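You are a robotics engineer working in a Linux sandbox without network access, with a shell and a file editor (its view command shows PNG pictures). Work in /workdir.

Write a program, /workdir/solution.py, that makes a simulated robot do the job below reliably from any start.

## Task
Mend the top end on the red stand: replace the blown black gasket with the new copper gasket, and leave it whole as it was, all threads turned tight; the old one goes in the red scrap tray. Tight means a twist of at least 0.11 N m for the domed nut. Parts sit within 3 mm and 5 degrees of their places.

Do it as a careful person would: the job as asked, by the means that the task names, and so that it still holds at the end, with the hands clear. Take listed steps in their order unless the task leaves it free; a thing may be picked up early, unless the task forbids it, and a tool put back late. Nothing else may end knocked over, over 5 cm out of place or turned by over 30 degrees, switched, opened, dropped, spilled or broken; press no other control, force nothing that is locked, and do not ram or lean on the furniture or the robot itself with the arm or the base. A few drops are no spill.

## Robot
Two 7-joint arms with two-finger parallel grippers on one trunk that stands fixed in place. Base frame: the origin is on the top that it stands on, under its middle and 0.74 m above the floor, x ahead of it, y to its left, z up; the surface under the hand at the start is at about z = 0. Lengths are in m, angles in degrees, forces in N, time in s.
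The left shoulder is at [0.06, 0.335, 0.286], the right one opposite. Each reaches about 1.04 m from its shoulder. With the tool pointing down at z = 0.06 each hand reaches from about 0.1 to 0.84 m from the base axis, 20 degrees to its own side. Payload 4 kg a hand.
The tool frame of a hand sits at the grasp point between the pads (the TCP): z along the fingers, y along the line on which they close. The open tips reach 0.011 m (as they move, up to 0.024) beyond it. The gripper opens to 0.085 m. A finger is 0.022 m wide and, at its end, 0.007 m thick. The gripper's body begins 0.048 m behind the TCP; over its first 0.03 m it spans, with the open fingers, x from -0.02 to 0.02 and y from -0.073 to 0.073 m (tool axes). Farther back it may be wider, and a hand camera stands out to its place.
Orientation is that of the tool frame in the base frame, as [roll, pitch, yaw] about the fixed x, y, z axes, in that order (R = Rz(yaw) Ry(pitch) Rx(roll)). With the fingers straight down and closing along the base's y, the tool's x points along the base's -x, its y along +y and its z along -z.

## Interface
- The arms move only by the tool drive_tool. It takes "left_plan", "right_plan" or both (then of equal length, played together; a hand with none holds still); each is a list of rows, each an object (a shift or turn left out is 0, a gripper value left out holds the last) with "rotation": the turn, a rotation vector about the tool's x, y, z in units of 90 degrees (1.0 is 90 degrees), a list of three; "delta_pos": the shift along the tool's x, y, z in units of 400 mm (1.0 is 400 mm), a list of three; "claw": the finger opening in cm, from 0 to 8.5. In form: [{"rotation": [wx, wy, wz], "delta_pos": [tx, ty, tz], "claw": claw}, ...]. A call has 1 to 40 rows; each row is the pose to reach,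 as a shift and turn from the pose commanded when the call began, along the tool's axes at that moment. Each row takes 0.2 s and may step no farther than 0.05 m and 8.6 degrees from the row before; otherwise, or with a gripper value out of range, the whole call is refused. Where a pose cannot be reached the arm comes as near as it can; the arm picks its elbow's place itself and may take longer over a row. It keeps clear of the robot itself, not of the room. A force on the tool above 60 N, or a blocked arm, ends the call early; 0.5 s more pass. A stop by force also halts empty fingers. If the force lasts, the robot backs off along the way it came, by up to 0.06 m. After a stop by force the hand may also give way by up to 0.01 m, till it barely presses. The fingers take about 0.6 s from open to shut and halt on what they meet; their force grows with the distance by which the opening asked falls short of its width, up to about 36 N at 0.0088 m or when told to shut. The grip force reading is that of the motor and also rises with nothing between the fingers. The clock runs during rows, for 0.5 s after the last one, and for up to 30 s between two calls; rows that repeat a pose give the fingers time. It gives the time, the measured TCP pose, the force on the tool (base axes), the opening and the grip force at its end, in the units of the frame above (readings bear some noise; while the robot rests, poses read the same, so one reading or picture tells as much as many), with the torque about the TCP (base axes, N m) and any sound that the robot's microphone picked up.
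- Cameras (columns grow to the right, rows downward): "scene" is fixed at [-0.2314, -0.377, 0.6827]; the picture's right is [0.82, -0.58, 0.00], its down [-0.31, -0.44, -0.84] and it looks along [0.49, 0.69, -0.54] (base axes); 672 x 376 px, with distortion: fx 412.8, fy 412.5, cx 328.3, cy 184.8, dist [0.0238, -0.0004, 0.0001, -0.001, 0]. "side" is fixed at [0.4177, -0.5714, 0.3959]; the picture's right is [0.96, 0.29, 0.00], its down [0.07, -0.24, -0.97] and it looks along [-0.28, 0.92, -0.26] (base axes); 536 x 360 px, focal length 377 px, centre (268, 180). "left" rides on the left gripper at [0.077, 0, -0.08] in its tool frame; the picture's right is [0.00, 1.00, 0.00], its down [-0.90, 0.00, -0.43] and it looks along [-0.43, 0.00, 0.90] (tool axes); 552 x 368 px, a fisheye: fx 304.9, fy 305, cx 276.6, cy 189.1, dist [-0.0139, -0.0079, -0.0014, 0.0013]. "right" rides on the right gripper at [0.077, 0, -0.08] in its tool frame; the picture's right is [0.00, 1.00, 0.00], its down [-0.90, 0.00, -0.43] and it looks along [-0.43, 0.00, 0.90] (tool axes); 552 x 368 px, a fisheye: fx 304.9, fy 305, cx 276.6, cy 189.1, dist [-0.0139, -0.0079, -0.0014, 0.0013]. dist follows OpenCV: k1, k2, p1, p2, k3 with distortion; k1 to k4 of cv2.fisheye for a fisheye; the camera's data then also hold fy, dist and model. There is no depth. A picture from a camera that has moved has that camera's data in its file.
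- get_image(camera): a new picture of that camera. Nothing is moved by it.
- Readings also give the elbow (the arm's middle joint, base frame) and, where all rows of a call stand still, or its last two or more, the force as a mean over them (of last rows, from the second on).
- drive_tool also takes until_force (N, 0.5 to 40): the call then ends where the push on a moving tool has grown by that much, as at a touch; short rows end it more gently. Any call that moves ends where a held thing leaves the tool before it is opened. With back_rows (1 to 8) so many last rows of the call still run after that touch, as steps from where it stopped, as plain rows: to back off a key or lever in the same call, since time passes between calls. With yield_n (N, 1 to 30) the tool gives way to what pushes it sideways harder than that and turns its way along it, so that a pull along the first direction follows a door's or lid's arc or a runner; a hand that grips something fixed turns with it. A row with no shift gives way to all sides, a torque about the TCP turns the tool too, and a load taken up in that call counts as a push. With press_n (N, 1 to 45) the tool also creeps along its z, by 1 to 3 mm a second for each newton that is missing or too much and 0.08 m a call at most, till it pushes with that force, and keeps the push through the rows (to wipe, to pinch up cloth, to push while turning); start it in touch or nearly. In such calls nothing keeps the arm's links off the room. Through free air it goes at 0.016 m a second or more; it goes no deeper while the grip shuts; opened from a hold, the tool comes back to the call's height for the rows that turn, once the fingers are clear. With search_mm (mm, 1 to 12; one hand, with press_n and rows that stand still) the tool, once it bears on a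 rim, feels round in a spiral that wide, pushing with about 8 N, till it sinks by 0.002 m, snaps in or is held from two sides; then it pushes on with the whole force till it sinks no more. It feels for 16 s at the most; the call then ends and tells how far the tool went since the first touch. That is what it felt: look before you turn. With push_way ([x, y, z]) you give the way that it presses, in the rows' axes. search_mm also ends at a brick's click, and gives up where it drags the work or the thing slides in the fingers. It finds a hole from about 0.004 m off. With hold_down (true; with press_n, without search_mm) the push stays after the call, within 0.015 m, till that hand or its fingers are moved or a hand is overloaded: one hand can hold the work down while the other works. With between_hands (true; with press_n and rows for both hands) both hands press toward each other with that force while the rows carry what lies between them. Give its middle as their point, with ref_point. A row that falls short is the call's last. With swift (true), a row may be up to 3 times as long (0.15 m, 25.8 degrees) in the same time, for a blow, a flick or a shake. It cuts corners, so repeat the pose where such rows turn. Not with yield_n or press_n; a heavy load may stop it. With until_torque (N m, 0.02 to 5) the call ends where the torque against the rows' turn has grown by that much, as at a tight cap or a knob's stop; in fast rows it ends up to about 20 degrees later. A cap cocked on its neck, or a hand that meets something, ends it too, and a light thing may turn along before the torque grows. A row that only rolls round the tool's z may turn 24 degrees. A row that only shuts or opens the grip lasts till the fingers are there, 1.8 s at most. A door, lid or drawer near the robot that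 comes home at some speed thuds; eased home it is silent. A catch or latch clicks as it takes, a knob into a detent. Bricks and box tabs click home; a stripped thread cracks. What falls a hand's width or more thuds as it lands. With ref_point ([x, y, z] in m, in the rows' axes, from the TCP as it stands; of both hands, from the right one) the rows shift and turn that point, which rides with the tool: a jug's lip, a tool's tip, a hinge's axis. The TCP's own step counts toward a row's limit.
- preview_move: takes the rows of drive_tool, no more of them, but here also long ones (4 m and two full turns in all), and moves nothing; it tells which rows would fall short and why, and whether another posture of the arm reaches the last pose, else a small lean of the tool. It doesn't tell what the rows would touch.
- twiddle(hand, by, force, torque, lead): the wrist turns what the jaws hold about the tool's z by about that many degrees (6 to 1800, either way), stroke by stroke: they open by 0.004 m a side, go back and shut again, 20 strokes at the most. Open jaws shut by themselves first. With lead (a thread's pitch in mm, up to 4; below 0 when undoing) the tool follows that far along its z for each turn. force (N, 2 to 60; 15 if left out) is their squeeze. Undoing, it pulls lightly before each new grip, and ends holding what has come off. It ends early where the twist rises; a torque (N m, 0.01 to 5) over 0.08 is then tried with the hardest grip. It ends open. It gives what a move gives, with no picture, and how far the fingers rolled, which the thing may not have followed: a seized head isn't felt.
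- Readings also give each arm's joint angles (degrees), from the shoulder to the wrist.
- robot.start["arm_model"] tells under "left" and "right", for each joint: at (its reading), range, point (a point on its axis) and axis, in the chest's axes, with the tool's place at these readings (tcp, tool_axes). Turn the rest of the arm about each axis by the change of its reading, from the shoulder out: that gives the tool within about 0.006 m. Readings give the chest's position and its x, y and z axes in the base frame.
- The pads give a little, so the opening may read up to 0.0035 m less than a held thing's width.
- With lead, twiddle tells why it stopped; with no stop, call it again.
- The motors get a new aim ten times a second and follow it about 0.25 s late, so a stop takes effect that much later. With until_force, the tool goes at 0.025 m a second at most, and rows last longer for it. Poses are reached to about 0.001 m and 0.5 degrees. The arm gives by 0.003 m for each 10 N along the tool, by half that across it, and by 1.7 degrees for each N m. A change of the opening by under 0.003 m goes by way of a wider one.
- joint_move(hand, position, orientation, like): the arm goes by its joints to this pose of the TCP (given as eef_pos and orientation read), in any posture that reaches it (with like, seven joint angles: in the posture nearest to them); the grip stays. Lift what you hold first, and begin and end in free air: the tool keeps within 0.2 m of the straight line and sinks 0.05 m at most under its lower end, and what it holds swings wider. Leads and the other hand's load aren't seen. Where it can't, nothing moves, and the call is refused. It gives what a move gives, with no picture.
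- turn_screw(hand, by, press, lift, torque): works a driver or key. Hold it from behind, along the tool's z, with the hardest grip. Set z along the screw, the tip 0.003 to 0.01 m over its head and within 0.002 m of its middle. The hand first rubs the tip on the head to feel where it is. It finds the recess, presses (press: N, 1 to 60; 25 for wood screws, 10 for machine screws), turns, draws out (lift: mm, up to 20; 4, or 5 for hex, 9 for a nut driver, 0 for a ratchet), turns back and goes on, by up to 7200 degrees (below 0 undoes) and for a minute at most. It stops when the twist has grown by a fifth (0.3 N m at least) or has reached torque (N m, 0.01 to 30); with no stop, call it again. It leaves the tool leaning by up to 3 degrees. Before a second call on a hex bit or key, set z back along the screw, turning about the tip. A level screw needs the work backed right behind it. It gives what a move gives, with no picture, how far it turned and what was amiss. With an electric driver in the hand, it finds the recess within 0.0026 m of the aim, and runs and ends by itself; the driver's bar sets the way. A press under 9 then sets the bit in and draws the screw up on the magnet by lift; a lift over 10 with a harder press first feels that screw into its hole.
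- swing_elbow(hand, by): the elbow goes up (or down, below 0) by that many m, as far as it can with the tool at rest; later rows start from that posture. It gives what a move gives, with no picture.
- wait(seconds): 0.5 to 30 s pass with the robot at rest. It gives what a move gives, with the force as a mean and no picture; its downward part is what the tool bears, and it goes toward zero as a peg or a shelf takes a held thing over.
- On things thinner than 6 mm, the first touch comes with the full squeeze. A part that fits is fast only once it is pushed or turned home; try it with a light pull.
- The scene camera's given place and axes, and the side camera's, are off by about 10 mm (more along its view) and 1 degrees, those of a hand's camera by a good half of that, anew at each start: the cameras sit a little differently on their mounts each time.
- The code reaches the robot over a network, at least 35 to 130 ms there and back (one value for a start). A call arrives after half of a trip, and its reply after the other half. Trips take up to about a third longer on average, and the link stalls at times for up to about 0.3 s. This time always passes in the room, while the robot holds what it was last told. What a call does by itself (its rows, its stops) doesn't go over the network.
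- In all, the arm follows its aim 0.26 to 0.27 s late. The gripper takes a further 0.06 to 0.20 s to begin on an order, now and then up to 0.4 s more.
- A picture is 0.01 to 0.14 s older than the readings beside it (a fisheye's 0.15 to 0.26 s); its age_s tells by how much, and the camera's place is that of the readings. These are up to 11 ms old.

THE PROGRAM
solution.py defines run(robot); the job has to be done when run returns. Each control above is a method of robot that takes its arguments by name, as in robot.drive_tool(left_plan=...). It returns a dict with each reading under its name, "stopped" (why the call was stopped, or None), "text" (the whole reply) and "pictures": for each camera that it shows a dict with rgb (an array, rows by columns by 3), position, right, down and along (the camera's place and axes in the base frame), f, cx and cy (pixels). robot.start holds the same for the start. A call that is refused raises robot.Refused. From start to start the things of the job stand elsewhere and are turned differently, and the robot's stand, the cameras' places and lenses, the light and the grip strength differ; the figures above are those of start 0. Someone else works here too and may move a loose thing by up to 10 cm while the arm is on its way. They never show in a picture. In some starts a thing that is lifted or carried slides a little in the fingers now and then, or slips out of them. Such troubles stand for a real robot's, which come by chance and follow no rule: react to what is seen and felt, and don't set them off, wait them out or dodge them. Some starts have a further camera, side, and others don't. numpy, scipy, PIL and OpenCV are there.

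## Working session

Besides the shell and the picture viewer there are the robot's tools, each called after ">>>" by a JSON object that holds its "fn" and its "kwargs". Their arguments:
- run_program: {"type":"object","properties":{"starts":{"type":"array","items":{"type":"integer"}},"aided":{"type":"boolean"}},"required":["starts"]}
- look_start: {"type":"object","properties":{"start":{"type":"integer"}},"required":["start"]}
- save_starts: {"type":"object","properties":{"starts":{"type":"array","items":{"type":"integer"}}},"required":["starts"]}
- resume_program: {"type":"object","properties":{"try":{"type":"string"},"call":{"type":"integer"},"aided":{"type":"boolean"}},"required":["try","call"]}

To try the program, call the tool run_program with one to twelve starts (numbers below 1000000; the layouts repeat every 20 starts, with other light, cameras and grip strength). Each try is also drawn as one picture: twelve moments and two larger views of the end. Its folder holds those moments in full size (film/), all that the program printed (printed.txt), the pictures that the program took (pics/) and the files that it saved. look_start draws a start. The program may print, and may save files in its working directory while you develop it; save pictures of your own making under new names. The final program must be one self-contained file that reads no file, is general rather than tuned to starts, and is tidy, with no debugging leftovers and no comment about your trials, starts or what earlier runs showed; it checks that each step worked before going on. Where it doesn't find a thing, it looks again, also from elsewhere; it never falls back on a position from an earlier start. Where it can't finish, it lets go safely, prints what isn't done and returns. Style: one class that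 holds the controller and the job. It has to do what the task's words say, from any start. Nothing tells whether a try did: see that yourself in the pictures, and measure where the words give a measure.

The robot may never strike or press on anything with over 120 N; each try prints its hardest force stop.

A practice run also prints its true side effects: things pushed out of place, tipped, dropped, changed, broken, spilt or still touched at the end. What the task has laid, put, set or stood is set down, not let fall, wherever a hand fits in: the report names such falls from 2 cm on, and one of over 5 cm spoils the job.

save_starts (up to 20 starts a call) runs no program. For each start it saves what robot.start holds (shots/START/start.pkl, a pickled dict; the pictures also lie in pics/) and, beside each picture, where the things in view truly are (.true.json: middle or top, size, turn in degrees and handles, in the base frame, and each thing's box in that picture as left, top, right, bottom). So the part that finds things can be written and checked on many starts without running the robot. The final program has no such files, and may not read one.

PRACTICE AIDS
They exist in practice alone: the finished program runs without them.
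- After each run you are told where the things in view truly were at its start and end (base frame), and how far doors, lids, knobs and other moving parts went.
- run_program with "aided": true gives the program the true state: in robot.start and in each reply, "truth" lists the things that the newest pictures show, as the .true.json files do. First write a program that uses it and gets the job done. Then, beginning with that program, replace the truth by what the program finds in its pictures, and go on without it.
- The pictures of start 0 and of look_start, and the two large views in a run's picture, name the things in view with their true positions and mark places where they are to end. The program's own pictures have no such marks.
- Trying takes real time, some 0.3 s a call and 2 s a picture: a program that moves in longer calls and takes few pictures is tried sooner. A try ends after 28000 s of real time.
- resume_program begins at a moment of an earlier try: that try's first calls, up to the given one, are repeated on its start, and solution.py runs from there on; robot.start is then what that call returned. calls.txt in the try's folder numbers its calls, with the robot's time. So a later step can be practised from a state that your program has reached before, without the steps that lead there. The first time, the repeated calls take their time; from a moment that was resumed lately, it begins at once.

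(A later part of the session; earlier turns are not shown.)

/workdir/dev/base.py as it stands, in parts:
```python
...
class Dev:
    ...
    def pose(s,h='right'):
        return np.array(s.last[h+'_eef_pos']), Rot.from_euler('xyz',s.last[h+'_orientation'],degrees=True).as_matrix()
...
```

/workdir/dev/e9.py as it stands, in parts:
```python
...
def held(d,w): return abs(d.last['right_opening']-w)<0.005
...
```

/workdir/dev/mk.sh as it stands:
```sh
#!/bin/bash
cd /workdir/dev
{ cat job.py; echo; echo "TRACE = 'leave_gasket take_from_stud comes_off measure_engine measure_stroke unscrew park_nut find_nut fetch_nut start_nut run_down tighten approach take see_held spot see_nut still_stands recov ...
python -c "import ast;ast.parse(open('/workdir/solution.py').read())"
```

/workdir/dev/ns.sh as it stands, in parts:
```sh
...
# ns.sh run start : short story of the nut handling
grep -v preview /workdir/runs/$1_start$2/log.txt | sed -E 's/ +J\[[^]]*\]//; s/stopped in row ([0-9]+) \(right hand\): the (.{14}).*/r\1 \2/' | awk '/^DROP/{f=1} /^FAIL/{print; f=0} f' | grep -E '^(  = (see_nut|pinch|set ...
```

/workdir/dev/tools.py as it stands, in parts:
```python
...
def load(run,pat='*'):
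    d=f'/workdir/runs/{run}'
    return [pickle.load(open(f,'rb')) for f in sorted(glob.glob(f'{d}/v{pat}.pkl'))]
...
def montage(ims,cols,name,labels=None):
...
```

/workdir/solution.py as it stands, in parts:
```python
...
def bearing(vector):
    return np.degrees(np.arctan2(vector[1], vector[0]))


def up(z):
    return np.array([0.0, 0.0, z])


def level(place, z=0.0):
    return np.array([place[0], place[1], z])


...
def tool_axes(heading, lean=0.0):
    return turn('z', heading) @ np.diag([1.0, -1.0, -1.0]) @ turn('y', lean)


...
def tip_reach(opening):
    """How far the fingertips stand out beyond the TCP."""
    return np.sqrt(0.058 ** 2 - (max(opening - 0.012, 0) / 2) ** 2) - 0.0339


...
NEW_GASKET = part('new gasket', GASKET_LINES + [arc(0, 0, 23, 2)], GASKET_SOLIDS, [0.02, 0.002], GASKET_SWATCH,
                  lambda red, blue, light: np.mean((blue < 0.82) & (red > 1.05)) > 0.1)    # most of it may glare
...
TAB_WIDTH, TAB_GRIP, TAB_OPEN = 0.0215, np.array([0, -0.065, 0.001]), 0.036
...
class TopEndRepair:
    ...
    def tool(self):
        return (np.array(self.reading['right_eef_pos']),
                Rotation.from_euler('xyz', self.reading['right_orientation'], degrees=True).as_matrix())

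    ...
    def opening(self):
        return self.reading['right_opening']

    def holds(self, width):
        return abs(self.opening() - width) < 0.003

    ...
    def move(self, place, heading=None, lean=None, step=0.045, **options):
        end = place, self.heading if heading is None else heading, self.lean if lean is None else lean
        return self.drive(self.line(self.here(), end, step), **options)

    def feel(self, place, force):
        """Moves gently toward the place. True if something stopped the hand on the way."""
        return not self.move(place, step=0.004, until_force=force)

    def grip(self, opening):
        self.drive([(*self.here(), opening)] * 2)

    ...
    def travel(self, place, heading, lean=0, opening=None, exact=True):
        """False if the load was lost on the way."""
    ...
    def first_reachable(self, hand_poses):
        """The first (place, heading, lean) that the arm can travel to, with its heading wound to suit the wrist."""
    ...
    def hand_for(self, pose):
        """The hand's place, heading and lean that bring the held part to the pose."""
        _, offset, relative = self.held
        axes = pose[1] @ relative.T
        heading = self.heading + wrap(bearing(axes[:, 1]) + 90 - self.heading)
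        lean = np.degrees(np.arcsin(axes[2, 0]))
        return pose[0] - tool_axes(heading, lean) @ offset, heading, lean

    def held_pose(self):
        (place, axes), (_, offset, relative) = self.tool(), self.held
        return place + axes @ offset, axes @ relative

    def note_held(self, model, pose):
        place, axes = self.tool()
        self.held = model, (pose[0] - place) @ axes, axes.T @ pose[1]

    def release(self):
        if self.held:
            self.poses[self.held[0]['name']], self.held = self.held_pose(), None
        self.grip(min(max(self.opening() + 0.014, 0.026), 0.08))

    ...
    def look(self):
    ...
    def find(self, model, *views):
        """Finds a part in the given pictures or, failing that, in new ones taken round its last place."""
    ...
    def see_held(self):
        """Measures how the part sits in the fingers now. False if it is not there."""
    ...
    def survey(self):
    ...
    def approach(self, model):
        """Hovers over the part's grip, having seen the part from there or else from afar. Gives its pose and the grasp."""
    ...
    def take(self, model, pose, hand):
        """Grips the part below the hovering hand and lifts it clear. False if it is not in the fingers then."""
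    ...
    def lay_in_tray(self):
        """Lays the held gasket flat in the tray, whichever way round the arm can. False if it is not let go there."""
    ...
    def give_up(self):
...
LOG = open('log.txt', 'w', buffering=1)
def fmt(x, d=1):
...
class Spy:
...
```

```bash
cd /workdir/dev; for s in 124 131 137 133; do echo == $s; awk '/^DROP/{f=1} f' ../runs/024_start$s/log.txt | grep -E "^DROP|= approach|feel<take|grip<take|= see_held" | sed -E 's/ +J\[[^]]*\]//; s/M\[[^]]*\] //; s/STOP.*/STOP/; s/ g[0-9.]+//; s/\{.*\}//; s/^#[0-9]+ [0-9.]+ //; s/<(scrap|put_on|take)[a-z_]*//; s/  = //' | head -22 | cut -c1-130; done; cat > t34.py <<'EOF'
from t4 import *
ims=[];lab=[]
for s,k in ((124,21),(131,25),(137,28),(133,20),(126,22),(128,24),(139,18),(121,23)):
    P=load(f'024_start{s}'); ims.append(cv2.resize(P[k]['rgb'],(460,307))); lab.append(f'{s} {k}')
montage(ims,3,'a',lab)
EOF
python t34.py
```

```text
== 124
DROP old gasket 26 52 [341.8,-47.2,218.8]/[-3.2,-0.0,-147.7] engine [185.7,105.5,0.0]
approach(old gasket) -> ([347.6,-43.7,21.3]/[0.0,0.0,-140.7] ([303.6,10.1,39.2] -50.729 15)) 
feel n23 [303.8,10.9,44.8] h-50.9 F[0.1,-1.0,2.3] o36.1  STOP
grip n2 [303.0,10.3,44.3] h-50.9 F[0.7,-0.4,1.2] o0.2
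approach(old gasket) -> ([361.4,-18.4,21.3]/[0.0,0.0,-126.6] ([305.6,23.1,39.2] -36.602 15)) 
feel n23 [305.5,23.9,57.9] h-36.8 F[-0.3,0.7,0.4] o35.9  STOP
approach(old gasket) -> ([361.3,-18.4,21.3]/[0.0,0.0,-126.6] ([305.5,23.0,39.2] -36.607 15)) 
feel n23 [305.5,23.6,58.0] h-36.8 F[0.1,0.1,0.2] o35.9  STOP
approach(old gasket) -> ([361.2,-18.2,21.4]/[0.0,0.0,-126.6] ([305.4,23.3,39.3] -36.637 15)) 
feel n23 [305.4,23.1,58.0] h-36.8 F[0.4,-0.1,0.6] o35.9  STOP
approach(old gasket) -> ([361.3,-18.1,21.1]/[0.0,0.0,-126.7] ([305.5,23.4,39.0] -36.662 15)) 
feel n23 [305.5,22.7,58.3] h-36.6 F[-0.6,-0.2,0.6] o35.9  STOP
approach(old gasket) -> ([361.6,-17.6,22.1]/[0.0,0.0,-126.7] ([305.9,24.0,40.0] -36.701 15)) 
feel n23 [305.6,24.5,58.1] h-36.7 F[-0.2,-0.3,-0.5] o35.9  STOP
approach(old gasket) -> ([361.0,-18.1,21.6]/[0.0,0.0,-126.6] ([305.2,23.4,39.5] -36.635 15)) 
feel n23 [304.4,23.9,58.3] h-36.6 F[-0.5,-0.2,0.7] o35.9  STOP
approach(old gasket) -> ([361.3,-18.1,21.4]/[0.0,0.0,-126.6] ([305.5,23.4,39.3] -36.650 15)) 
feel n23 [305.6,22.7,58.3] h-36.6 F[-0.3,-0.1,0.3] o35.9  STOP
approach(old gasket) -> ([361.3,-18.1,21.4]/[0.0,0.0,-126.7] ([305.6,23.4,39.3] -36.657 15)) 
feel n23 [305.3,23.4,57.9] h-36.8 F[-0.9,-0.7,0.8] o35.9  STOP
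== 131
DROP new gasket 15 29 [351.5,57.3,221.7]/[-0.2,0.2,-4.9] engine [284.8,155.0,0.0]
approach(new gasket) -> ([367.1,25.0,17.1]/[0.0,0.0,0.4] ([367.6,-44.6,35.0] 90.408 15)) 
feel n22 [367.5,-43.8,34.8] h90.1 F[0.4,0.4,0.9] o36.2 
grip n2 [367.7,-43.2,37.7] h90.2 F[-0.1,0.6,7.0] o5.1
approach(new gasket) -> ([379.6,44.5,11.0]/[0.0,0.0,-1.2] ([378.5,-9.0,22.9] 88.802 15)) 
feel n23 [378.4,-9.0,42.9] h89.1 F[-1.2,-0.6,1.4] o36.2  STOP
approach(new gasket) -> ([379.6,44.7,10.1]/[0.0,0.0,-0.9] ([378.8,-8.9,22.9] 89.101 15)) 
feel n23 [378.3,-9.1,42.8] h89.1 F[-0.5,0.1,-0.6] o36.2  STOP
approach(new gasket) -> ([379.4,45.5,10.3]/[0.0,0.0,-0.8] ([378.7,-8.1,22.9] 89.213 15)) 
feel n23 [378.3,-7.9,42.7] h89.1 F[-0.4,-0.1,0.9] o36.2  STOP
approach(new gasket) -> ([379.3,46.0,10.3]/[0.0,0.0,-0.4] ([378.9,-7.6,22.9] 89.615 15)) 
feel n23 [378.6,-7.3,42.9] h89.6 F[-0.6,-0.2,1.3] o36.2  STOP
approach(new gasket) -> ([379.7,46.2,10.2]/[0.0,0.0,0.1] ([379.8,-7.4,22.9] 90.106 15)) 
feel n23 [379.3,-7.0,43.0] h90.1 F[-1.0,-0.9,0.7] o36.2  STOP
approach(new gasket) -> ([380.2,46.8,10.5]/[0.0,0.0,0.1] ([380.3,-6.8,22.9] 90.077 15)) 
feel n23 [380.4,-7.2,43.0] h90.2 F[0.5,-0.4,-0.2] o36.2  STOP
approach(new gasket) -> ([379.7,46.8,10.1]/[0.0,0.0,0.1] ([379.8,-6.8,22.9] 90.131 15)) 
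feel n23 [380.2,-7.3,42.9] h90.1 F[0.7,0.1,1.1] o36.2  STOP
approach(new gasket) -> ([379.7,46.7,10.0]/[0.0,0.0,-0.0] ([379.7,-6.9,22.9] 89.969 15)) 
feel n23 [379.9,-6.9,43.0] h90.2 F[-0.5,-0.1,0.4] o36.2  STOP
== 137
DROP old gasket 18 20 [338.6,-22.4,265.0]/[-15.3,0.1,-0.5] engine [185.7,105.1,0.0]
approach(old gasket) -> ([367.9,-76.4,14.1]/[-1.0,22.6,-6.9] ([360.4,-145.5,33.0] 83.139 15)) 
feel n22 [360.3,-145.6,40.4] h83.2 F[-1.0,-0.1,0.9] o36.0  STOP
grip n2 [361.1,-146.5,41.3] h83.3 F[0.4,-0.7,2.3] o0.2
approach(old gasket) -> ([368.9,-75.3,13.0]/[-0.2,20.7,5.6] ([376.2,-144.4,31.1] 95.607 15)) 
feel n23 [375.0,-144.5,31.3] h95.6 F[0.4,0.0,0.2] o36.5 
grip n2 [375.0,-144.6,31.4] h95.6 F[-0.9,-0.4,0.6] o20.3
feel n4 [375.6,-145.2,42.7] h95.6 F[0.1,0.8,0.2] o20.3 
see_held() -> True [369.0,-74.7,24.6]/[-0.2,20.7,4.7] rel [63.5,0.3,36.0]/[163.6,-19.7,96.5]
DROP old gasket 10 23 [369.4,-74.9,270.4]/[-0.3,20.7,4.4] engine [185.7,105.1,0.0]
approach(old gasket) -> ([362.3,-80.2,15.0]/[7.2,16.7,14.1] ([373.2,-132.2,22.9] 104.084 15)) 
feel n23 [372.9,-132.9,41.1] h103.9 F[1.0,-1.1,-0.2] o35.8  STOP
approach(old gasket) -> ([362.4,-80.5,14.5]/[7.0,16.1,14.3] ([373.6,-132.5,22.9] 104.253 15)) 
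feel n23 [374.1,-132.0,40.3] h103.9 F[0.4,0.4,0.1] o35.8  STOP
approach(old gasket) -> ([361.7,-80.8,14.7]/[7.5,16.1,14.4] ([372.9,-132.7,22.9] 104.413 15)) 
feel n23 [372.8,-131.9,36.5] h104.5 F[1.1,-0.8,1.3] o35.8  STOP
approach(old gasket) -> ([362.0,-80.7,14.4]/[7.4,16.2,13.6] ([372.5,-132.8,22.9] 103.580 15)) 
feel n23 [372.0,-132.5,36.3] h103.7 F[0.0,-0.1,0.8] o35.8  STOP
approach(old gasket) -> ([361.6,-80.3,14.5]/[7.5,15.9,13.4] ([371.9,-132.4,22.9] 103.439 15)) 
feel n23 [372.2,-132.4,35.9] h103.7 F[-0.5,0.2,1.8] o35.8  STOP
approach(old gasket) -> ([361.5,-80.7,14.6]/[7.6,15.8,12.9] ([371.4,-132.8,22.9] 102.934 15)) 
feel n23 [371.1,-132.8,36.3] h103.0 F[0.4,0.6,1.3] o35.8  STOP
== 133
DROP old gasket 9 24 [276.4,-65.3,224.5]/[-0.4,-0.2,-0.5] engine [285.3,104.3,0.0]
approach(old gasket) -> ([288.7,-94.8,13.8]/[6.6,-9.8,-17.1] ([274.8,-143.8,22.5] 72.893 10)) 
feel n23 [274.0,-144.0,28.6] h72.9 F[-0.8,-0.8,1.5] o35.8  STOP
grip n2 [274.0,-143.4,30.6] h72.9 F[1.1,-1.0,5.7] o0.0
approach(old gasket) -> ([291.5,-95.1,3.6]/[-0.1,0.1,-9.0] ([283.1,-148.0,22.9] 81.028 15)) 
feel n23 [283.9,-147.4,28.8] h80.8 F[-0.1,-1.3,1.8] o36.1  STOP
grip n2 [283.2,-148.0,30.9] h80.8 F[-1.3,-1.7,7.8] o0.0
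approach(old gasket) -> ([297.6,-93.4,3.5]/[0.7,0.0,-0.9] ([296.8,-146.9,22.7] 89.134 15)) 
feel n23 [296.7,-146.8,29.1] h89.1 F[0.0,-0.2,1.3] o36.2  STOP
grip n2 [295.2,-146.8,32.2] h89.4 F[-3.5,2.2,4.2] o11.3
approach(old gasket) -> ([300.3,-93.2,3.1]/[0.5,0.8,0.3] ([300.6,-146.8,22.4] 90.324 15)) 
feel n23 [301.0,-145.9,29.0] h90.3 F[1.1,-0.7,1.2] o35.9  STOP
grip n2 [301.1,-146.1,31.1] h90.3 F[-0.5,-0.2,7.4] o0.0
approach(old gasket) -> ([304.2,-91.2,2.9]/[0.8,-0.4,7.6] ([311.3,-144.3,22.0] 97.630 15)) 
feel n23 [311.4,-144.3,29.0] h97.5 F[-1.0,-0.3,1.3] o36.4  STOP
grip n2 [311.4,-144.8,31.0] h97.5 F[-0.2,-0.1,7.9] o0.0
approach(old gasket) -> ([310.6,-89.6,3.1]/[0.7,-0.1,11.7] ([321.4,-142.0,22.3] 101.687 15)) 
feel n23 [321.0,-141.5,28.9] h101.7 F[0.3,-1.6,1.2] o36.2  STOP
grip n2 [323.0,-142.0,31.0] h101.7 F[2.5,-1.8,7.5] o0.2
approach(old gasket) -> ([304.6,-89.7,3.4]/[0.5,-0.2,7.8] ([311.9,-142.7,22.8] 97.768 15)) 
feel n23 [312.1,-142.8,29.0] h97.6 F[0.2,-1.3,0.7] o36.0  STOP
grip n2 [311.9,-143.1,30.1] h97.6 F[-0.3,-0.5,2.4] o20.3
```

View /workdir/pics/a.png

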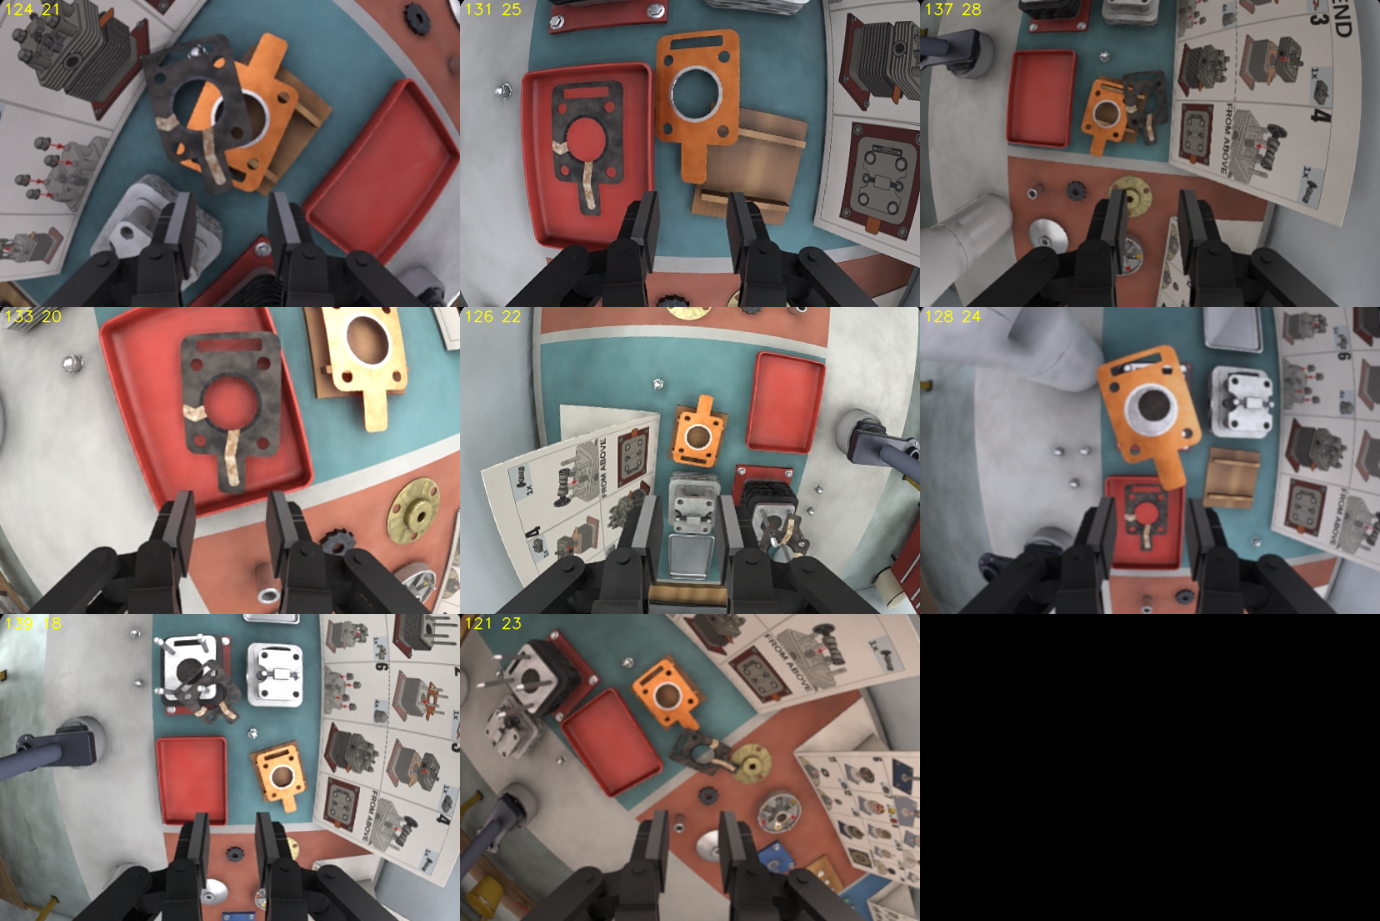

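```bash
cd /workdir/dev; python - <<'EOF'
from t4 import *
P=load('024_start133','020')
for t in P[0]['truth']: print({k:v for k,v in t.items() if k!='box'})
import matplotlib
EOF
cat x4.py | head -60
```

```text
{'name': 'new copper gasket', 'centre': [0.405, -0.081, 0.021], 'size': [0.125, 0.071, 0.002], 'yaw': -99.0, 'tilt': 0, 'foot_top_z': [0.02, 0.022]}
{'name': 'finned cylinder head', 'centre': [0.152, 0.106, 0.032], 'size': [0.107, 0.094, 0.063], 'yaw': -90.0, 'tilt': 0, 'foot_top_z': [0.0, 0.063]}
{'name': 'camshaft', 'centre': [0.153, 0.113, 0.054], 'size': [0.072, 0.04, 0.04], 'yaw': -90.0, 'tilt': 1, 'foot_top_z': [0.033, 0.074]}
{'name': 'rocker carrier', 'centre': [0.153, 0.103, 0.065], 'size': [0.076, 0.066, 0.049], 'yaw': -90.0, 'tilt': 0, 'foot_top_z': [0.04, 0.089]}
{'name': 'domed nut', 'centre': [0.189, 0.22, 0.009], 'size': [0.017, 0.017, 0.018], 'yaw': -166.0, 'tilt': 0, 'foot_top_z': [0.0, 0.018]}
{'name': 'domed nut', 'centre': [0.336, 0.249, 0.009], 'size': [0.017, 0.017, 0.018], 'yaw': 120.0, 'tilt': 0, 'foot_top_z': [0.0, 0.018]}
{'name': 'domed nut', 'centre': [0.169, -0.013, 0.009], 'size': [0.017, 0.017, 0.018], 'yaw': -74.0, 'tilt': 0, 'foot_top_z': [0.0, 0.018]}
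{'name': 'domed nut', 'centre': [0.384, 0.021, 0.009], 'size': [0.017, 0.017, 0.018], 'yaw': -135.0, 'tilt': 0, 'foot_top_z': [0.0, 0.018]}
{'name': 'blown black gasket', 'centre': [0.286, -0.104, 0.014], 'size': [0.125, 0.071, 0.002], 'yaw': -106.0, 'tilt': 12, 'foot_top_z': [-0.001, 0.028]}
{'name': 'scrap tray', 'top': [0.272, -0.085, 0.004], 'size': [0.164, 0.119], 'yaw': -90.0}
{'name': 'red scrap tray', 'centre': [0.272, -0.085, 0.012], 'size': [0.17, 0.125, 0.024], 'yaw': -90.0, 'tilt': 0, 'foot_top_z': [0.0, 0.024]}
{'name': 'long steel sleeve', 'centre': [0.275, -0.255, 0.02], 'size': [0.02, 0.02, 0.04], 'yaw': -90.0, 'tilt': 0, 'foot_top_z': [0.0, 0.04]}
{'name': 'black starter ratchet', 'centre': [0.35, -0.25, 0.005], 'size': [0.039, 0.039, 0.009], 'yaw': -90.0, 'tilt': 0, 'foot_top_z': [0.0, 0.009]}
{'name': 'wooden gasket rest', 'centre': [0.408, -0.066, 0.01], 'size': [0.1, 0.09, 0.02], 'yaw': -99.0, 'tilt': 0, 'foot_top_z': [0.0, 0.02]}
{'name': 'ramp plate', 'centre': [0.45, -0.25, 0.007], 'size': [0.08, 0.08, 0.014], 'yaw': -90.0, 'tilt': 0, 'foot_top_z': [0.0, 0.015]}
{'name': 'finned sheave', 'centre': [0.29, -0.36, 0.013], 'size': [0.088, 0.088, 0.026], 'yaw': -90.0, 'tilt': 0, 'foot_top_z': [0.0, 0.026]}

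def run(robot):
    spy = Spy(robot); c = TopEndRepair(spy); rng = np.random.default_rng(int(abs(robot.start['right_eef_pos'][1]) * 1e6) + int(robot.start['pictures']['right']['rgb'].sum()) % 1000)
    def T(tag, *names):
        r = spy.get_image(camera='right')
        L = [x for x in r['truth'] if any(n in x['name'] for n in names) and (abs(x['centre'][2] - 0.182) > 0.0005)]
        print('TRUTH', tag, [(x['name'][:8], x.get('centre'), x.get('tilt'), x.get('yaw'), x.get('foot_top_z')) for x in L], file=LOG)
    inner = c.drive; armed = [False]
    def drive(way, **o):
        high = [i for i, w in enumerate(way) if w[0][2] > 0.225 and 0 < i < len(way) - 3]
        if armed[0] and not o and len(high) > 2 and 0.011 < c.opening() < 0.03:
            armed[0] = False; i = int(rng.choice(high)); n = min(i + 9, len(way))
            print('DROP', fmt(way[i][0]), file=LOG)
            inner([(*w[:3], c.opening() + 0.008 if k >= i else None) for k, w in enumerate(way[:n])]); inner([(*c.here(), 0.0)] * 3); T('dropped', 'domed', 'copper')
            return False
        return inner(way, **o)
    c.drive = drive
    def nut_exp():
        nut = c.nuts[0]; c.take_from_stud(nut, NUT_SEAT)
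        for k in range(4):
            if k % 2: c.measure_stroke(nut)
            armed[0] = True
            if k == 2: c.measure_stroke(nut)
            armed[0] and k == 2 and print('not dropped', file=LOG)
            c.park_nut(nut); armed[0] = False; T('recovered', 'domed')
            for _ in range(4):
                if c.fetch_nut(nut): break
            T('fetched', 'domed'); print('OFF', fmt(c.tool()[0]), file=LOG)
            if k == 0: c.measure_stroke(nut); print('START', c.start_nut(nut), file=LOG); c.move(c.place + up(0.02))
        c.park_nut(nut)
    def gasket_exp():
        pose, hand = c.approach(NEW_GASKET); c.take(NEW_GASKET, pose, hand); c.taken.pop('tab'); c.taken.pop('head')
        for lean in rng.permutation([15, 25, 35]):
            FLAT[:] = [int(lean)]
            if c.held:
                p, h, _ = c.choose_spot(HEAD_ROOM, [75, 90, 105])
                hand = c.first_reachable([c.hand_for((level(p, 0.1), turn('z', h - 90)))]); c.travel(*hand); c.release(); c.move(c.place + up(0.03)); T('dropped', 'copper')
            pose, hand = c.approach(NEW_GASKET); ok = c.take(NEW_GASKET, pose, hand); T(f'taken {lean} {ok}', 'copper')
            if ok: c.move(c.place + up(0.12), step=0.025); c.see_held(); T('high', 'copper')
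        if c.held: print('LAY', c.lay_in_tray(), file=LOG); T('laid', 'copper')
    c.survey()
    for exp in (nut_exp, gasket_exp):
        try: exp()
        except Exception as e:
            armed[0] = False; print(exp.__name__, repr(e)); print('FAIL', repr(e), file=LOG); print(traceback.format_exc(), file=LOG); c.give_up()Traceback (most recent call last):
  File "<stdin>", line 4, in <module>
ModuleNotFoundError: No module named 'matplotlib'
```

```bash
cd /workdir/dev; cat > x7.py <<'EOF'

VARIANTS = {'base': (15, 0, 0), 'above': (15, 0.0008, 0), 'press': (15, -0.003, 0), 'l5': (5, 0, 0), 'l0': (0, 0, 0), 'l25': (25, 0, 0),
            'soft': (15, 0, 0.0185), 'soft5': (5, 0, 0.0185), 'softpress': (15, -0.002, 0.0185), 'l5press': (5, -0.003, 0), 'l0press': (0, -0.003, 0)}
def run(robot):
    spy = Spy(robot); c = TopEndRepair(spy); rng = np.random.default_rng(int(robot.start['pictures']['right']['rgb'].sum()) % 100000); out = {}
    try:
        c.survey(); pose, hand = c.approach(NEW_GASKET); c.take(NEW_GASKET, pose, hand); c.lay_in_tray(); home = c.poses['new gasket']
        for name in list(rng.permutation(list(VARIANTS))) + list(rng.permutation(list(VARIANTS))):
            lean, dz, first = VARIANTS[name]; pose = c.poses['new gasket']
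            for k in range(2):
                heading = bearing(pose[1][:, 0]) + 90
                corner = level(pose[0] + pose[1] @ (0, -0.058 if lean else -0.07, 0), -0.003)
                hand = c.first_reachable([(corner - tool_axes(heading, lean) @ (-0.011, 0, tip_reach(TAB_WIDTH)), heading, lean)])
                if not hand: break
                c.travel(level(hand[0], 0.11 if k == 0 else 0.045), *hand[1:], opening=TAB_OPEN)
                if k == 0: pose = c.find(NEW_GASKET, c.look())
            if not hand: continue
            c.feel(hand[0], 4); z0 = c.tool()[0][2]
            if dz: c.move(c.place + up(dz))
            c.grip(first); o1, z1, f1 = c.opening(), c.tool()[0][2], c.reading['right_contact_force'][2]; c.note_held(NEW_GASKET, pose)
            c.move(c.place + up(0.012), step=0.004)
            if first: c.grip(0.0)
            ok = c.holds(TAB_WIDTH) and c.move(c.place + up(0.04), step=0.02) and c.holds(TAB_WIDTH) and c.see_held() and c.held_pose()[0][2] > 0.03
            print('TRIAL', name, ok, f'z0 {z0*1000:.1f} o {o1*1000:.1f} z {z1*1000:.1f} F {f1} end {c.opening()*1000:.1f}', fmt(pose), fmt(c.held[1:]), file=LOG)
            out.setdefault(str(name), []).append(int(bool(ok)))
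            if ok:
                p, h, l = c.hand_for((level(home[0], 0.004), home[1])); c.move(level(p, c.place[2]), h, c.lean); c.feel(level(p, 0.015), 3); c.release()
            else:
                c.held = None; c.grip(0.03)
    except Exception as e:
        print(repr(e)); print('FAIL', repr(e), file=LOG); print(traceback.format_exc(), file=LOG); c.give_up()
EOF
./mk.sh; cat x7.py >> ../solution.py
```

```text
(no output)
```

>>> {"fn": "run_program", "kwargs": {"starts": [133,127,131,136,138,140]}}

```text
start 133: the program ran to its end; ended at 322 s after 284 calls; force stops 0; side effects: none; picture: runs/025_start133/film.png
truly, at the start (base frame, m): new copper gasket middle [0.405, -0.081, 0.021], turned -99.0 degrees; finned cylinder head middle [0.284, 0.108, 0.129], turned -90.0 degrees; camshaft middle [0.285, 0.115, 0.151], turned -90.0 degrees; rocker carrier middle [0.285, 0.105, 0.162], turned -90.0 degrees; domed nut middle [0.261, 0.134, 0.182], turned -90.0 degrees; domed nut middle [0.309, 0.134, 0.182], turned -90.0 degrees; domed nut middle [0.261, 0.076, 0.182], turned -90.0 degrees; domed nut middle [0.309, 0.076, 0.182], turned -90.0 degrees; blown black gasket middle [0.285, 0.095, 0.097], turned -90.0 degrees; scrap tray top [0.272, -0.085, 0.004], turned -90.0 degrees; steel parts pan middle [0.415, 0.28, 0.008], turned -90.0 degrees; top end leaflet middle [0.603, 0.129, 0.133], turned -86.0 degrees; wooden gasket rest middle [0.408, -0.066, 0.01], turned -99.0 degrees; red scrap tray middle [0.272, -0.085, 0.012], turned -90.0 degrees; long steel sleeve middle [0.275, -0.255, 0.02], turned -90.0 degrees; black starter ratchet middle [0.35, -0.25, 0.005], turned -90.0 degrees
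truly, at the end (base frame, m): new copper gasket middle [0.269, -0.075, 0.005], turned -105.0 degrees; finned cylinder head middle [0.284, 0.108, 0.129], turned -90.0 degrees; camshaft middle [0.285, 0.115, 0.151], turned -90.0 degrees; rocker carrier middle [0.285, 0.105, 0.162], turned -90.0 degrees; domed nut middle [0.261, 0.134, 0.182], turned -90.0 degrees; domed nut middle [0.309, 0.134, 0.182], turned -90.0 degrees; domed nut middle [0.261, 0.076, 0.182], turned -90.0 degrees; domed nut middle [0.309, 0.076, 0.182], turned -90.0 degrees; blown black gasket middle [0.285, 0.095, 0.097], turned -90.0 degrees; scrap tray top [0.281, -0.082, 0.004], turned -89.0 degrees; red scrap tray middle [0.281, -0.082, 0.012], turned -89.0 degrees; long steel sleeve middle [0.275, -0.255, 0.02], turned -90.0 degrees; black starter ratchet middle [0.35, -0.25, 0.005], turned -90.0 degrees; wooden gasket rest middle [0.408, -0.066, 0.01], turned -99.0 degrees; ramp plate middle [0.45, -0.25, 0.007], turned -90.0 degrees; finned sheave middle [0.29, -0.36, 0.013], turned -90.0 degrees

start 127: the program ran to its end; ended at 403 s after 364 calls; force stops 0; side effects: none; picture: runs/025_start127/film.png
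truly, at the start (base frame, m): new copper gasket middle [0.412, 0.085, 0.021], turned -90.0 degrees; finned cylinder head middle [0.284, 0.209, 0.129], turned -90.0 degrees; camshaft middle [0.285, 0.215, 0.151], turned -90.0 degrees; rocker carrier middle [0.285, 0.205, 0.162], turned -90.0 degrees; domed nut middle [0.261, 0.234, 0.182], turned -90.0 degrees; domed nut middle [0.309, 0.234, 0.182], turned -90.0 degrees; domed nut middle [0.261, 0.176, 0.182], turned -90.0 degrees; domed nut middle [0.309, 0.176, 0.182], turned -90.0 degrees; blown black gasket middle [0.285, 0.195, 0.097], turned -90.0 degrees; scrap tray top [0.272, 0.015, 0.004], turned -90.0 degrees; top end leaflet middle [0.585, 0.192, 0.133], turned -91.0 degrees; wooden gasket rest middle [0.412, 0.1, 0.01], turned -90.0 degrees
truly, at the end (base frame, m): new copper gasket middle [0.276, 0.023, 0.005], turned -86.0 degrees; finned cylinder head middle [0.284, 0.209, 0.129], turned -90.0 degrees; camshaft middle [0.285, 0.215, 0.151], turned -90.0 degrees; rocker carrier middle [0.285, 0.205, 0.162], turned -90.0 degrees; domed nut middle [0.261, 0.234, 0.182], turned -90.0 degrees; domed nut middle [0.309, 0.234, 0.182], turned -90.0 degrees; domed nut middle [0.261, 0.176, 0.182], turned -90.0 degrees; domed nut middle [0.309, 0.176, 0.182], turned -90.0 degrees; blown black gasket middle [0.285, 0.195, 0.097], turned -90.0 degrees; scrap tray top [0.298, 0.032, 0.004], turned -83.0 degrees; red scrap tray middle [0.298, 0.032, 0.012], turned -83.0 degrees; long steel sleeve middle [0.275, -0.155, 0.02], turned -90.0 degrees; black starter ratchet middle [0.35, -0.15, 0.005], turned -90.0 degrees; wooden gasket rest middle [0.412, 0.1, 0.01], turned -90.0 degrees; ramp plate middle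 [0.45, -0.15, 0.007], turned -90.0 degrees; finned sheave middle [0.29, -0.26, 0.013], turned -90.0 degrees

start 131: the program ran to its end; ended at 488 s after 393 calls; force stops 0; side effects: none; picture: runs/025_start131/film.png
truly, at the start (base frame, m): new copper gasket middle [0.415, -0.05, 0.021], turned -100.0 degrees; finned cylinder head middle [0.284, 0.159, 0.129], turned -90.0 degrees; camshaft middle [0.285, 0.165, 0.151], turned -90.0 degrees; rocker carrier middle [0.285, 0.155, 0.162], turned -90.0 degrees; domed nut middle [0.261, 0.184, 0.182], turned -90.0 degrees; domed nut middle [0.309, 0.184, 0.182], turned -90.0 degrees; domed nut middle [0.261, 0.126, 0.182], turned -90.0 degrees; domed nut middle [0.309, 0.126, 0.182], turned -90.0 degrees; blown black gasket middle [0.285, 0.145, 0.097], turned -90.0 degrees; scrap tray top [0.272, -0.035, 0.004], turned -90.0 degrees; steel parts pan middle [0.415, 0.33, 0.008], turned -90.0 degrees; top end leaflet middle [0.587, 0.115, 0.133], turned -90.0 degrees; wooden gasket rest middle [0.418, -0.035, 0.01], turned -100.0 degrees; folded grey shorts middle [0.442, 0.662, 0.024], turned 1.0 degrees; ramp plate middle [0.45, -0.2, 0.007], turned -90.0 degrees; black starter ratchet middle [0.35, -0.2, 0.005], turned -90.0 degrees
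truly, at the end (base frame, m): new copper gasket middle [0.276, -0.023, 0.005], turned -90.0 degrees; finned cylinder head middle [0.284, 0.159, 0.129], turned -90.0 degrees; camshaft middle [0.285, 0.165, 0.151], turned -90.0 degrees; rocker carrier middle [0.285, 0.155, 0.162], turned -90.0 degrees; domed nut middle [0.261, 0.184, 0.182], turned -90.0 degrees; domed nut middle [0.309, 0.184, 0.182], turned -90.0 degrees; domed nut middle [0.261, 0.126, 0.182], turned -90.0 degrees; domed nut middle [0.309, 0.126, 0.182], turned -90.0 degrees; blown black gasket middle [0.285, 0.145, 0.097], turned -90.0 degrees; scrap tray top [0.298, -0.02, 0.004], turned -87.0 degrees; red scrap tray middle [0.298, -0.02, 0.012], turned -87.0 degrees; long steel sleeve middle [0.275, -0.205, 0.02], turned -90.0 degrees; wooden gasket rest middle [0.418, -0.035, 0.01], turned -100.0 degrees; black starter ratchet middle [0.35, -0.2, 0.005], turned -90.0 degrees; ramp plate middle [0.45, -0.2, 0.007], turned -90.0 degrees; finned sheave middle [0.29, -0.31, 0.013], turned -90.0 degrees

start 136: the program ran to its end; ended at 396 s after 355 calls; force stops 0; side effects: scrap tray was pushed out of place; picture: runs/025_start136/film.png
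truly, at the start (base frame, m): new copper gasket middle [0.346, 0.028, 0.021], turned -92.0 degrees; finned cylinder head middle [0.234, 0.209, 0.129], turned -90.0 degrees; camshaft middle [0.235, 0.215, 0.151], turned -90.0 degrees; rocker carrier middle [0.235, 0.205, 0.162], turned -90.0 degrees; domed nut middle [0.211, 0.234, 0.182], turned -90.0 degrees; domed nut middle [0.259, 0.234, 0.182], turned -90.0 degrees; domed nut middle [0.211, 0.176, 0.182], turned -90.0 degrees; domed nut middle [0.259, 0.176, 0.182], turned -90.0 degrees; blown black gasket middle [0.235, 0.195, 0.097], turned -90.0 degrees; scrap tray top [0.222, 0.015, 0.004], turned -90.0 degrees; top end leaflet middle [0.529, 0.251, 0.133], turned -90.0 degrees; wooden gasket rest middle [0.347, 0.043, 0.01], turned -92.0 degrees; steel parts pan middle [0.365, 0.38, 0.008], turned -90.0 degrees; folded grey shorts middle [0.392, 0.712, 0.024], turned 1.0 degrees; ramp plate middle [0.4, -0.15, 0.007], turned -90.0 degrees; folded grey shorts middle [0.406, 0.705, 0.008], turned -1.0 degrees
truly, at the end (base frame, m): new copper gasket middle [0.244, 0.022, 0.016], turned -92.0 degrees; finned cylinder head middle [0.234, 0.209, 0.129], turned -90.0 degrees; camshaft middle [0.235, 0.215, 0.151], turned -90.0 degrees; rocker carrier middle [0.235, 0.205, 0.162], turned -90.0 degrees; domed nut middle [0.211, 0.234, 0.182], turned -90.0 degrees; domed nut middle [0.259, 0.234, 0.182], turned -90.0 degrees; domed nut middle [0.211, 0.176, 0.182], turned -90.0 degrees; domed nut middle [0.259, 0.176, 0.182], turned -90.0 degrees; blown black gasket middle [0.235, 0.195, 0.097], turned -90.0 degrees; scrap tray top [0.27, 0.035, 0.004], turned -79.0 degrees; red scrap tray middle [0.27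, 0.035, 0.012], turned -79.0 degrees; long steel sleeve middle [0.225, -0.155, 0.02], turned -90.0 degrees; black starter ratchet middle [0.3, -0.15, 0.005], turned -90.0 degrees; wooden gasket rest middle [0.376, 0.055, 0.01], turned -79.0 degrees; ramp plate middle [0.4, -0.15, 0.007], turned -90.0 degrees; finned sheave middle [0.24, -0.26, 0.013], turned -90.0 degrees

start 138: the program ran to its end; ended at 501 s after 446 calls; force stops 0; side effects: none; picture: runs/025_start138/film.png
truly, at the start (base frame, m): new copper gasket middle [0.306, -0.068, 0.021], turned -86.0 degrees; finned cylinder head middle [0.184, 0.108, 0.129], turned -90.0 degrees; camshaft middle [0.185, 0.115, 0.151], turned -90.0 degrees; rocker carrier middle [0.185, 0.105, 0.162], turned -90.0 degrees; domed nut middle [0.161, 0.134, 0.182], turned -90.0 degrees; domed nut middle [0.209, 0.134, 0.182], turned -90.0 degrees; domed nut middle [0.161, 0.076, 0.182], turned -90.0 degrees; domed nut middle [0.209, 0.076, 0.182], turned -90.0 degrees; blown black gasket middle [0.185, 0.095, 0.097], turned -90.0 degrees; scrap tray top [0.172, -0.085, 0.004], turned -90.0 degrees; top end leaflet middle [0.49, 0.128, 0.133], turned -93.0 degrees; wooden gasket rest middle [0.305, -0.052, 0.01], turned -86.0 degrees; steel parts pan middle [0.315, 0.28, 0.008], turned -90.0 degrees; red scrap tray middle [0.172, -0.085, 0.012], turned -90.0 degrees; ramp plate middle [0.35, -0.25, 0.007], turned -90.0 degrees; black starter ratchet middle [0.25, -0.25, 0.005], turned -90.0 degrees
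truly, at the end (base frame, m): new copper gasket middle [0.172, -0.092, 0.005], turned 90.0 degrees; finned cylinder head middle [0.184, 0.108, 0.129], turned -90.0 degrees; camshaft middle [0.185, 0.115, 0.151], turned -90.0 degrees; rocker carrier middle [0.185, 0.105, 0.162], turned -90.0 degrees; domed nut middle [0.161, 0.134, 0.182], turned -90.0 degrees; domed nut middle [0.209, 0.134, 0.182], turned -90.0 degrees; domed nut middle [0.161, 0.076, 0.182], turned -90.0 degrees; domed nut middle [0.209, 0.076, 0.182], turned -90.0 degrees; blown black gasket middle [0.185, 0.095, 0.097], turned -90.0 degrees; scrap tray top [0.187, -0.082, 0.004], turned -92.0 degrees; red scrap tray middle [0.187, -0.082, 0.012], turned -92.0 degrees; wooden gasket rest middle [0.308, -0.053, 0.01], turned -89.0 degrees; long steel sleeve middle [0.175, -0.255, 0.02], turned -90.0 degrees; black starter ratchet middle [0.25, -0.25, 0.005], turned -90.0 degrees; ramp plate middle [0.35, -0.25, 0.007], turned -90.0 degrees; finned sheave middle [0.19, -0.36, 0.013], turned -90.0 degrees

start 140: the program ran to its end; ended at 400 s after 355 calls; force stops 0; side effects: none; picture: runs/025_start140/film.png
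truly, at the start (base frame, m): new copper gasket middle [0.328, 0.023, 0.021], turned -78.0 degrees; finned cylinder head middle [0.184, 0.209, 0.129], turned -90.0 degrees; camshaft middle [0.185, 0.215, 0.151], turned -90.0 degrees; rocker carrier middle [0.185, 0.205, 0.162], turned -90.0 degrees; domed nut middle [0.161, 0.234, 0.182], turned -90.0 degrees; domed nut middle [0.209, 0.234, 0.182], turned -90.0 degrees; domed nut middle [0.161, 0.176, 0.182], turned -90.0 degrees; domed nut middle [0.209, 0.176, 0.182], turned -90.0 degrees; blown black gasket middle [0.185, 0.195, 0.097], turned -90.0 degrees; scrap tray top [0.172, 0.015, 0.004], turned -90.0 degrees; top end leaflet middle [0.511, 0.147, 0.133], turned -94.0 degrees; wooden gasket rest middle [0.325, 0.039, 0.01], turned -78.0 degrees; steel parts pan middle [0.315, 0.38, 0.008], turned -90.0 degrees; red scrap tray middle [0.172, 0.015, 0.012], turned -90.0 degrees; folded grey shorts middle [0.342, 0.712, 0.024], turned 1.0 degrees; ramp plate middle [0.35, -0.15, 0.007], turned -90.0 degrees
truly, at the end (base frame, m): new copper gasket middle [0.175, 0.026, 0.005], turned -91.0 degrees; finned cylinder head middle [0.184, 0.209, 0.129], turned -90.0 degrees; camshaft middle [0.185, 0.215, 0.151], turned -90.0 degrees; rocker carrier middle [0.185, 0.205, 0.162], turned -90.0 degrees; domed nut middle [0.161, 0.234, 0.182], turned -90.0 degrees; domed nut middle [0.209, 0.234, 0.182], turned -90.0 degrees; domed nut middle [0.161, 0.176, 0.182], turned -90.0 degrees; domed nut middle [0.209, 0.176, 0.182], turned -90.0 degrees; blown black gasket middle [0.185, 0.195, 0.097], turned -90.0 degrees; scrap tray top [0.19, 0.027, 0.004], turned -89.0 degrees; red scrap tray middle [0.19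, 0.027, 0.012], turned -89.0 degrees; long steel sleeve middle [0.175, -0.155, 0.02], turned -90.0 degrees; black starter ratchet middle [0.25, -0.15, 0.005], turned -90.0 degrees; wooden gasket rest middle [0.325, 0.039, 0.01], turned -78.0 degrees; ramp plate middle [0.35, -0.15, 0.007], turned -90.0 degrees; finned sheave middle [0.19, -0.26, 0.013], turned -90.0 degrees
```

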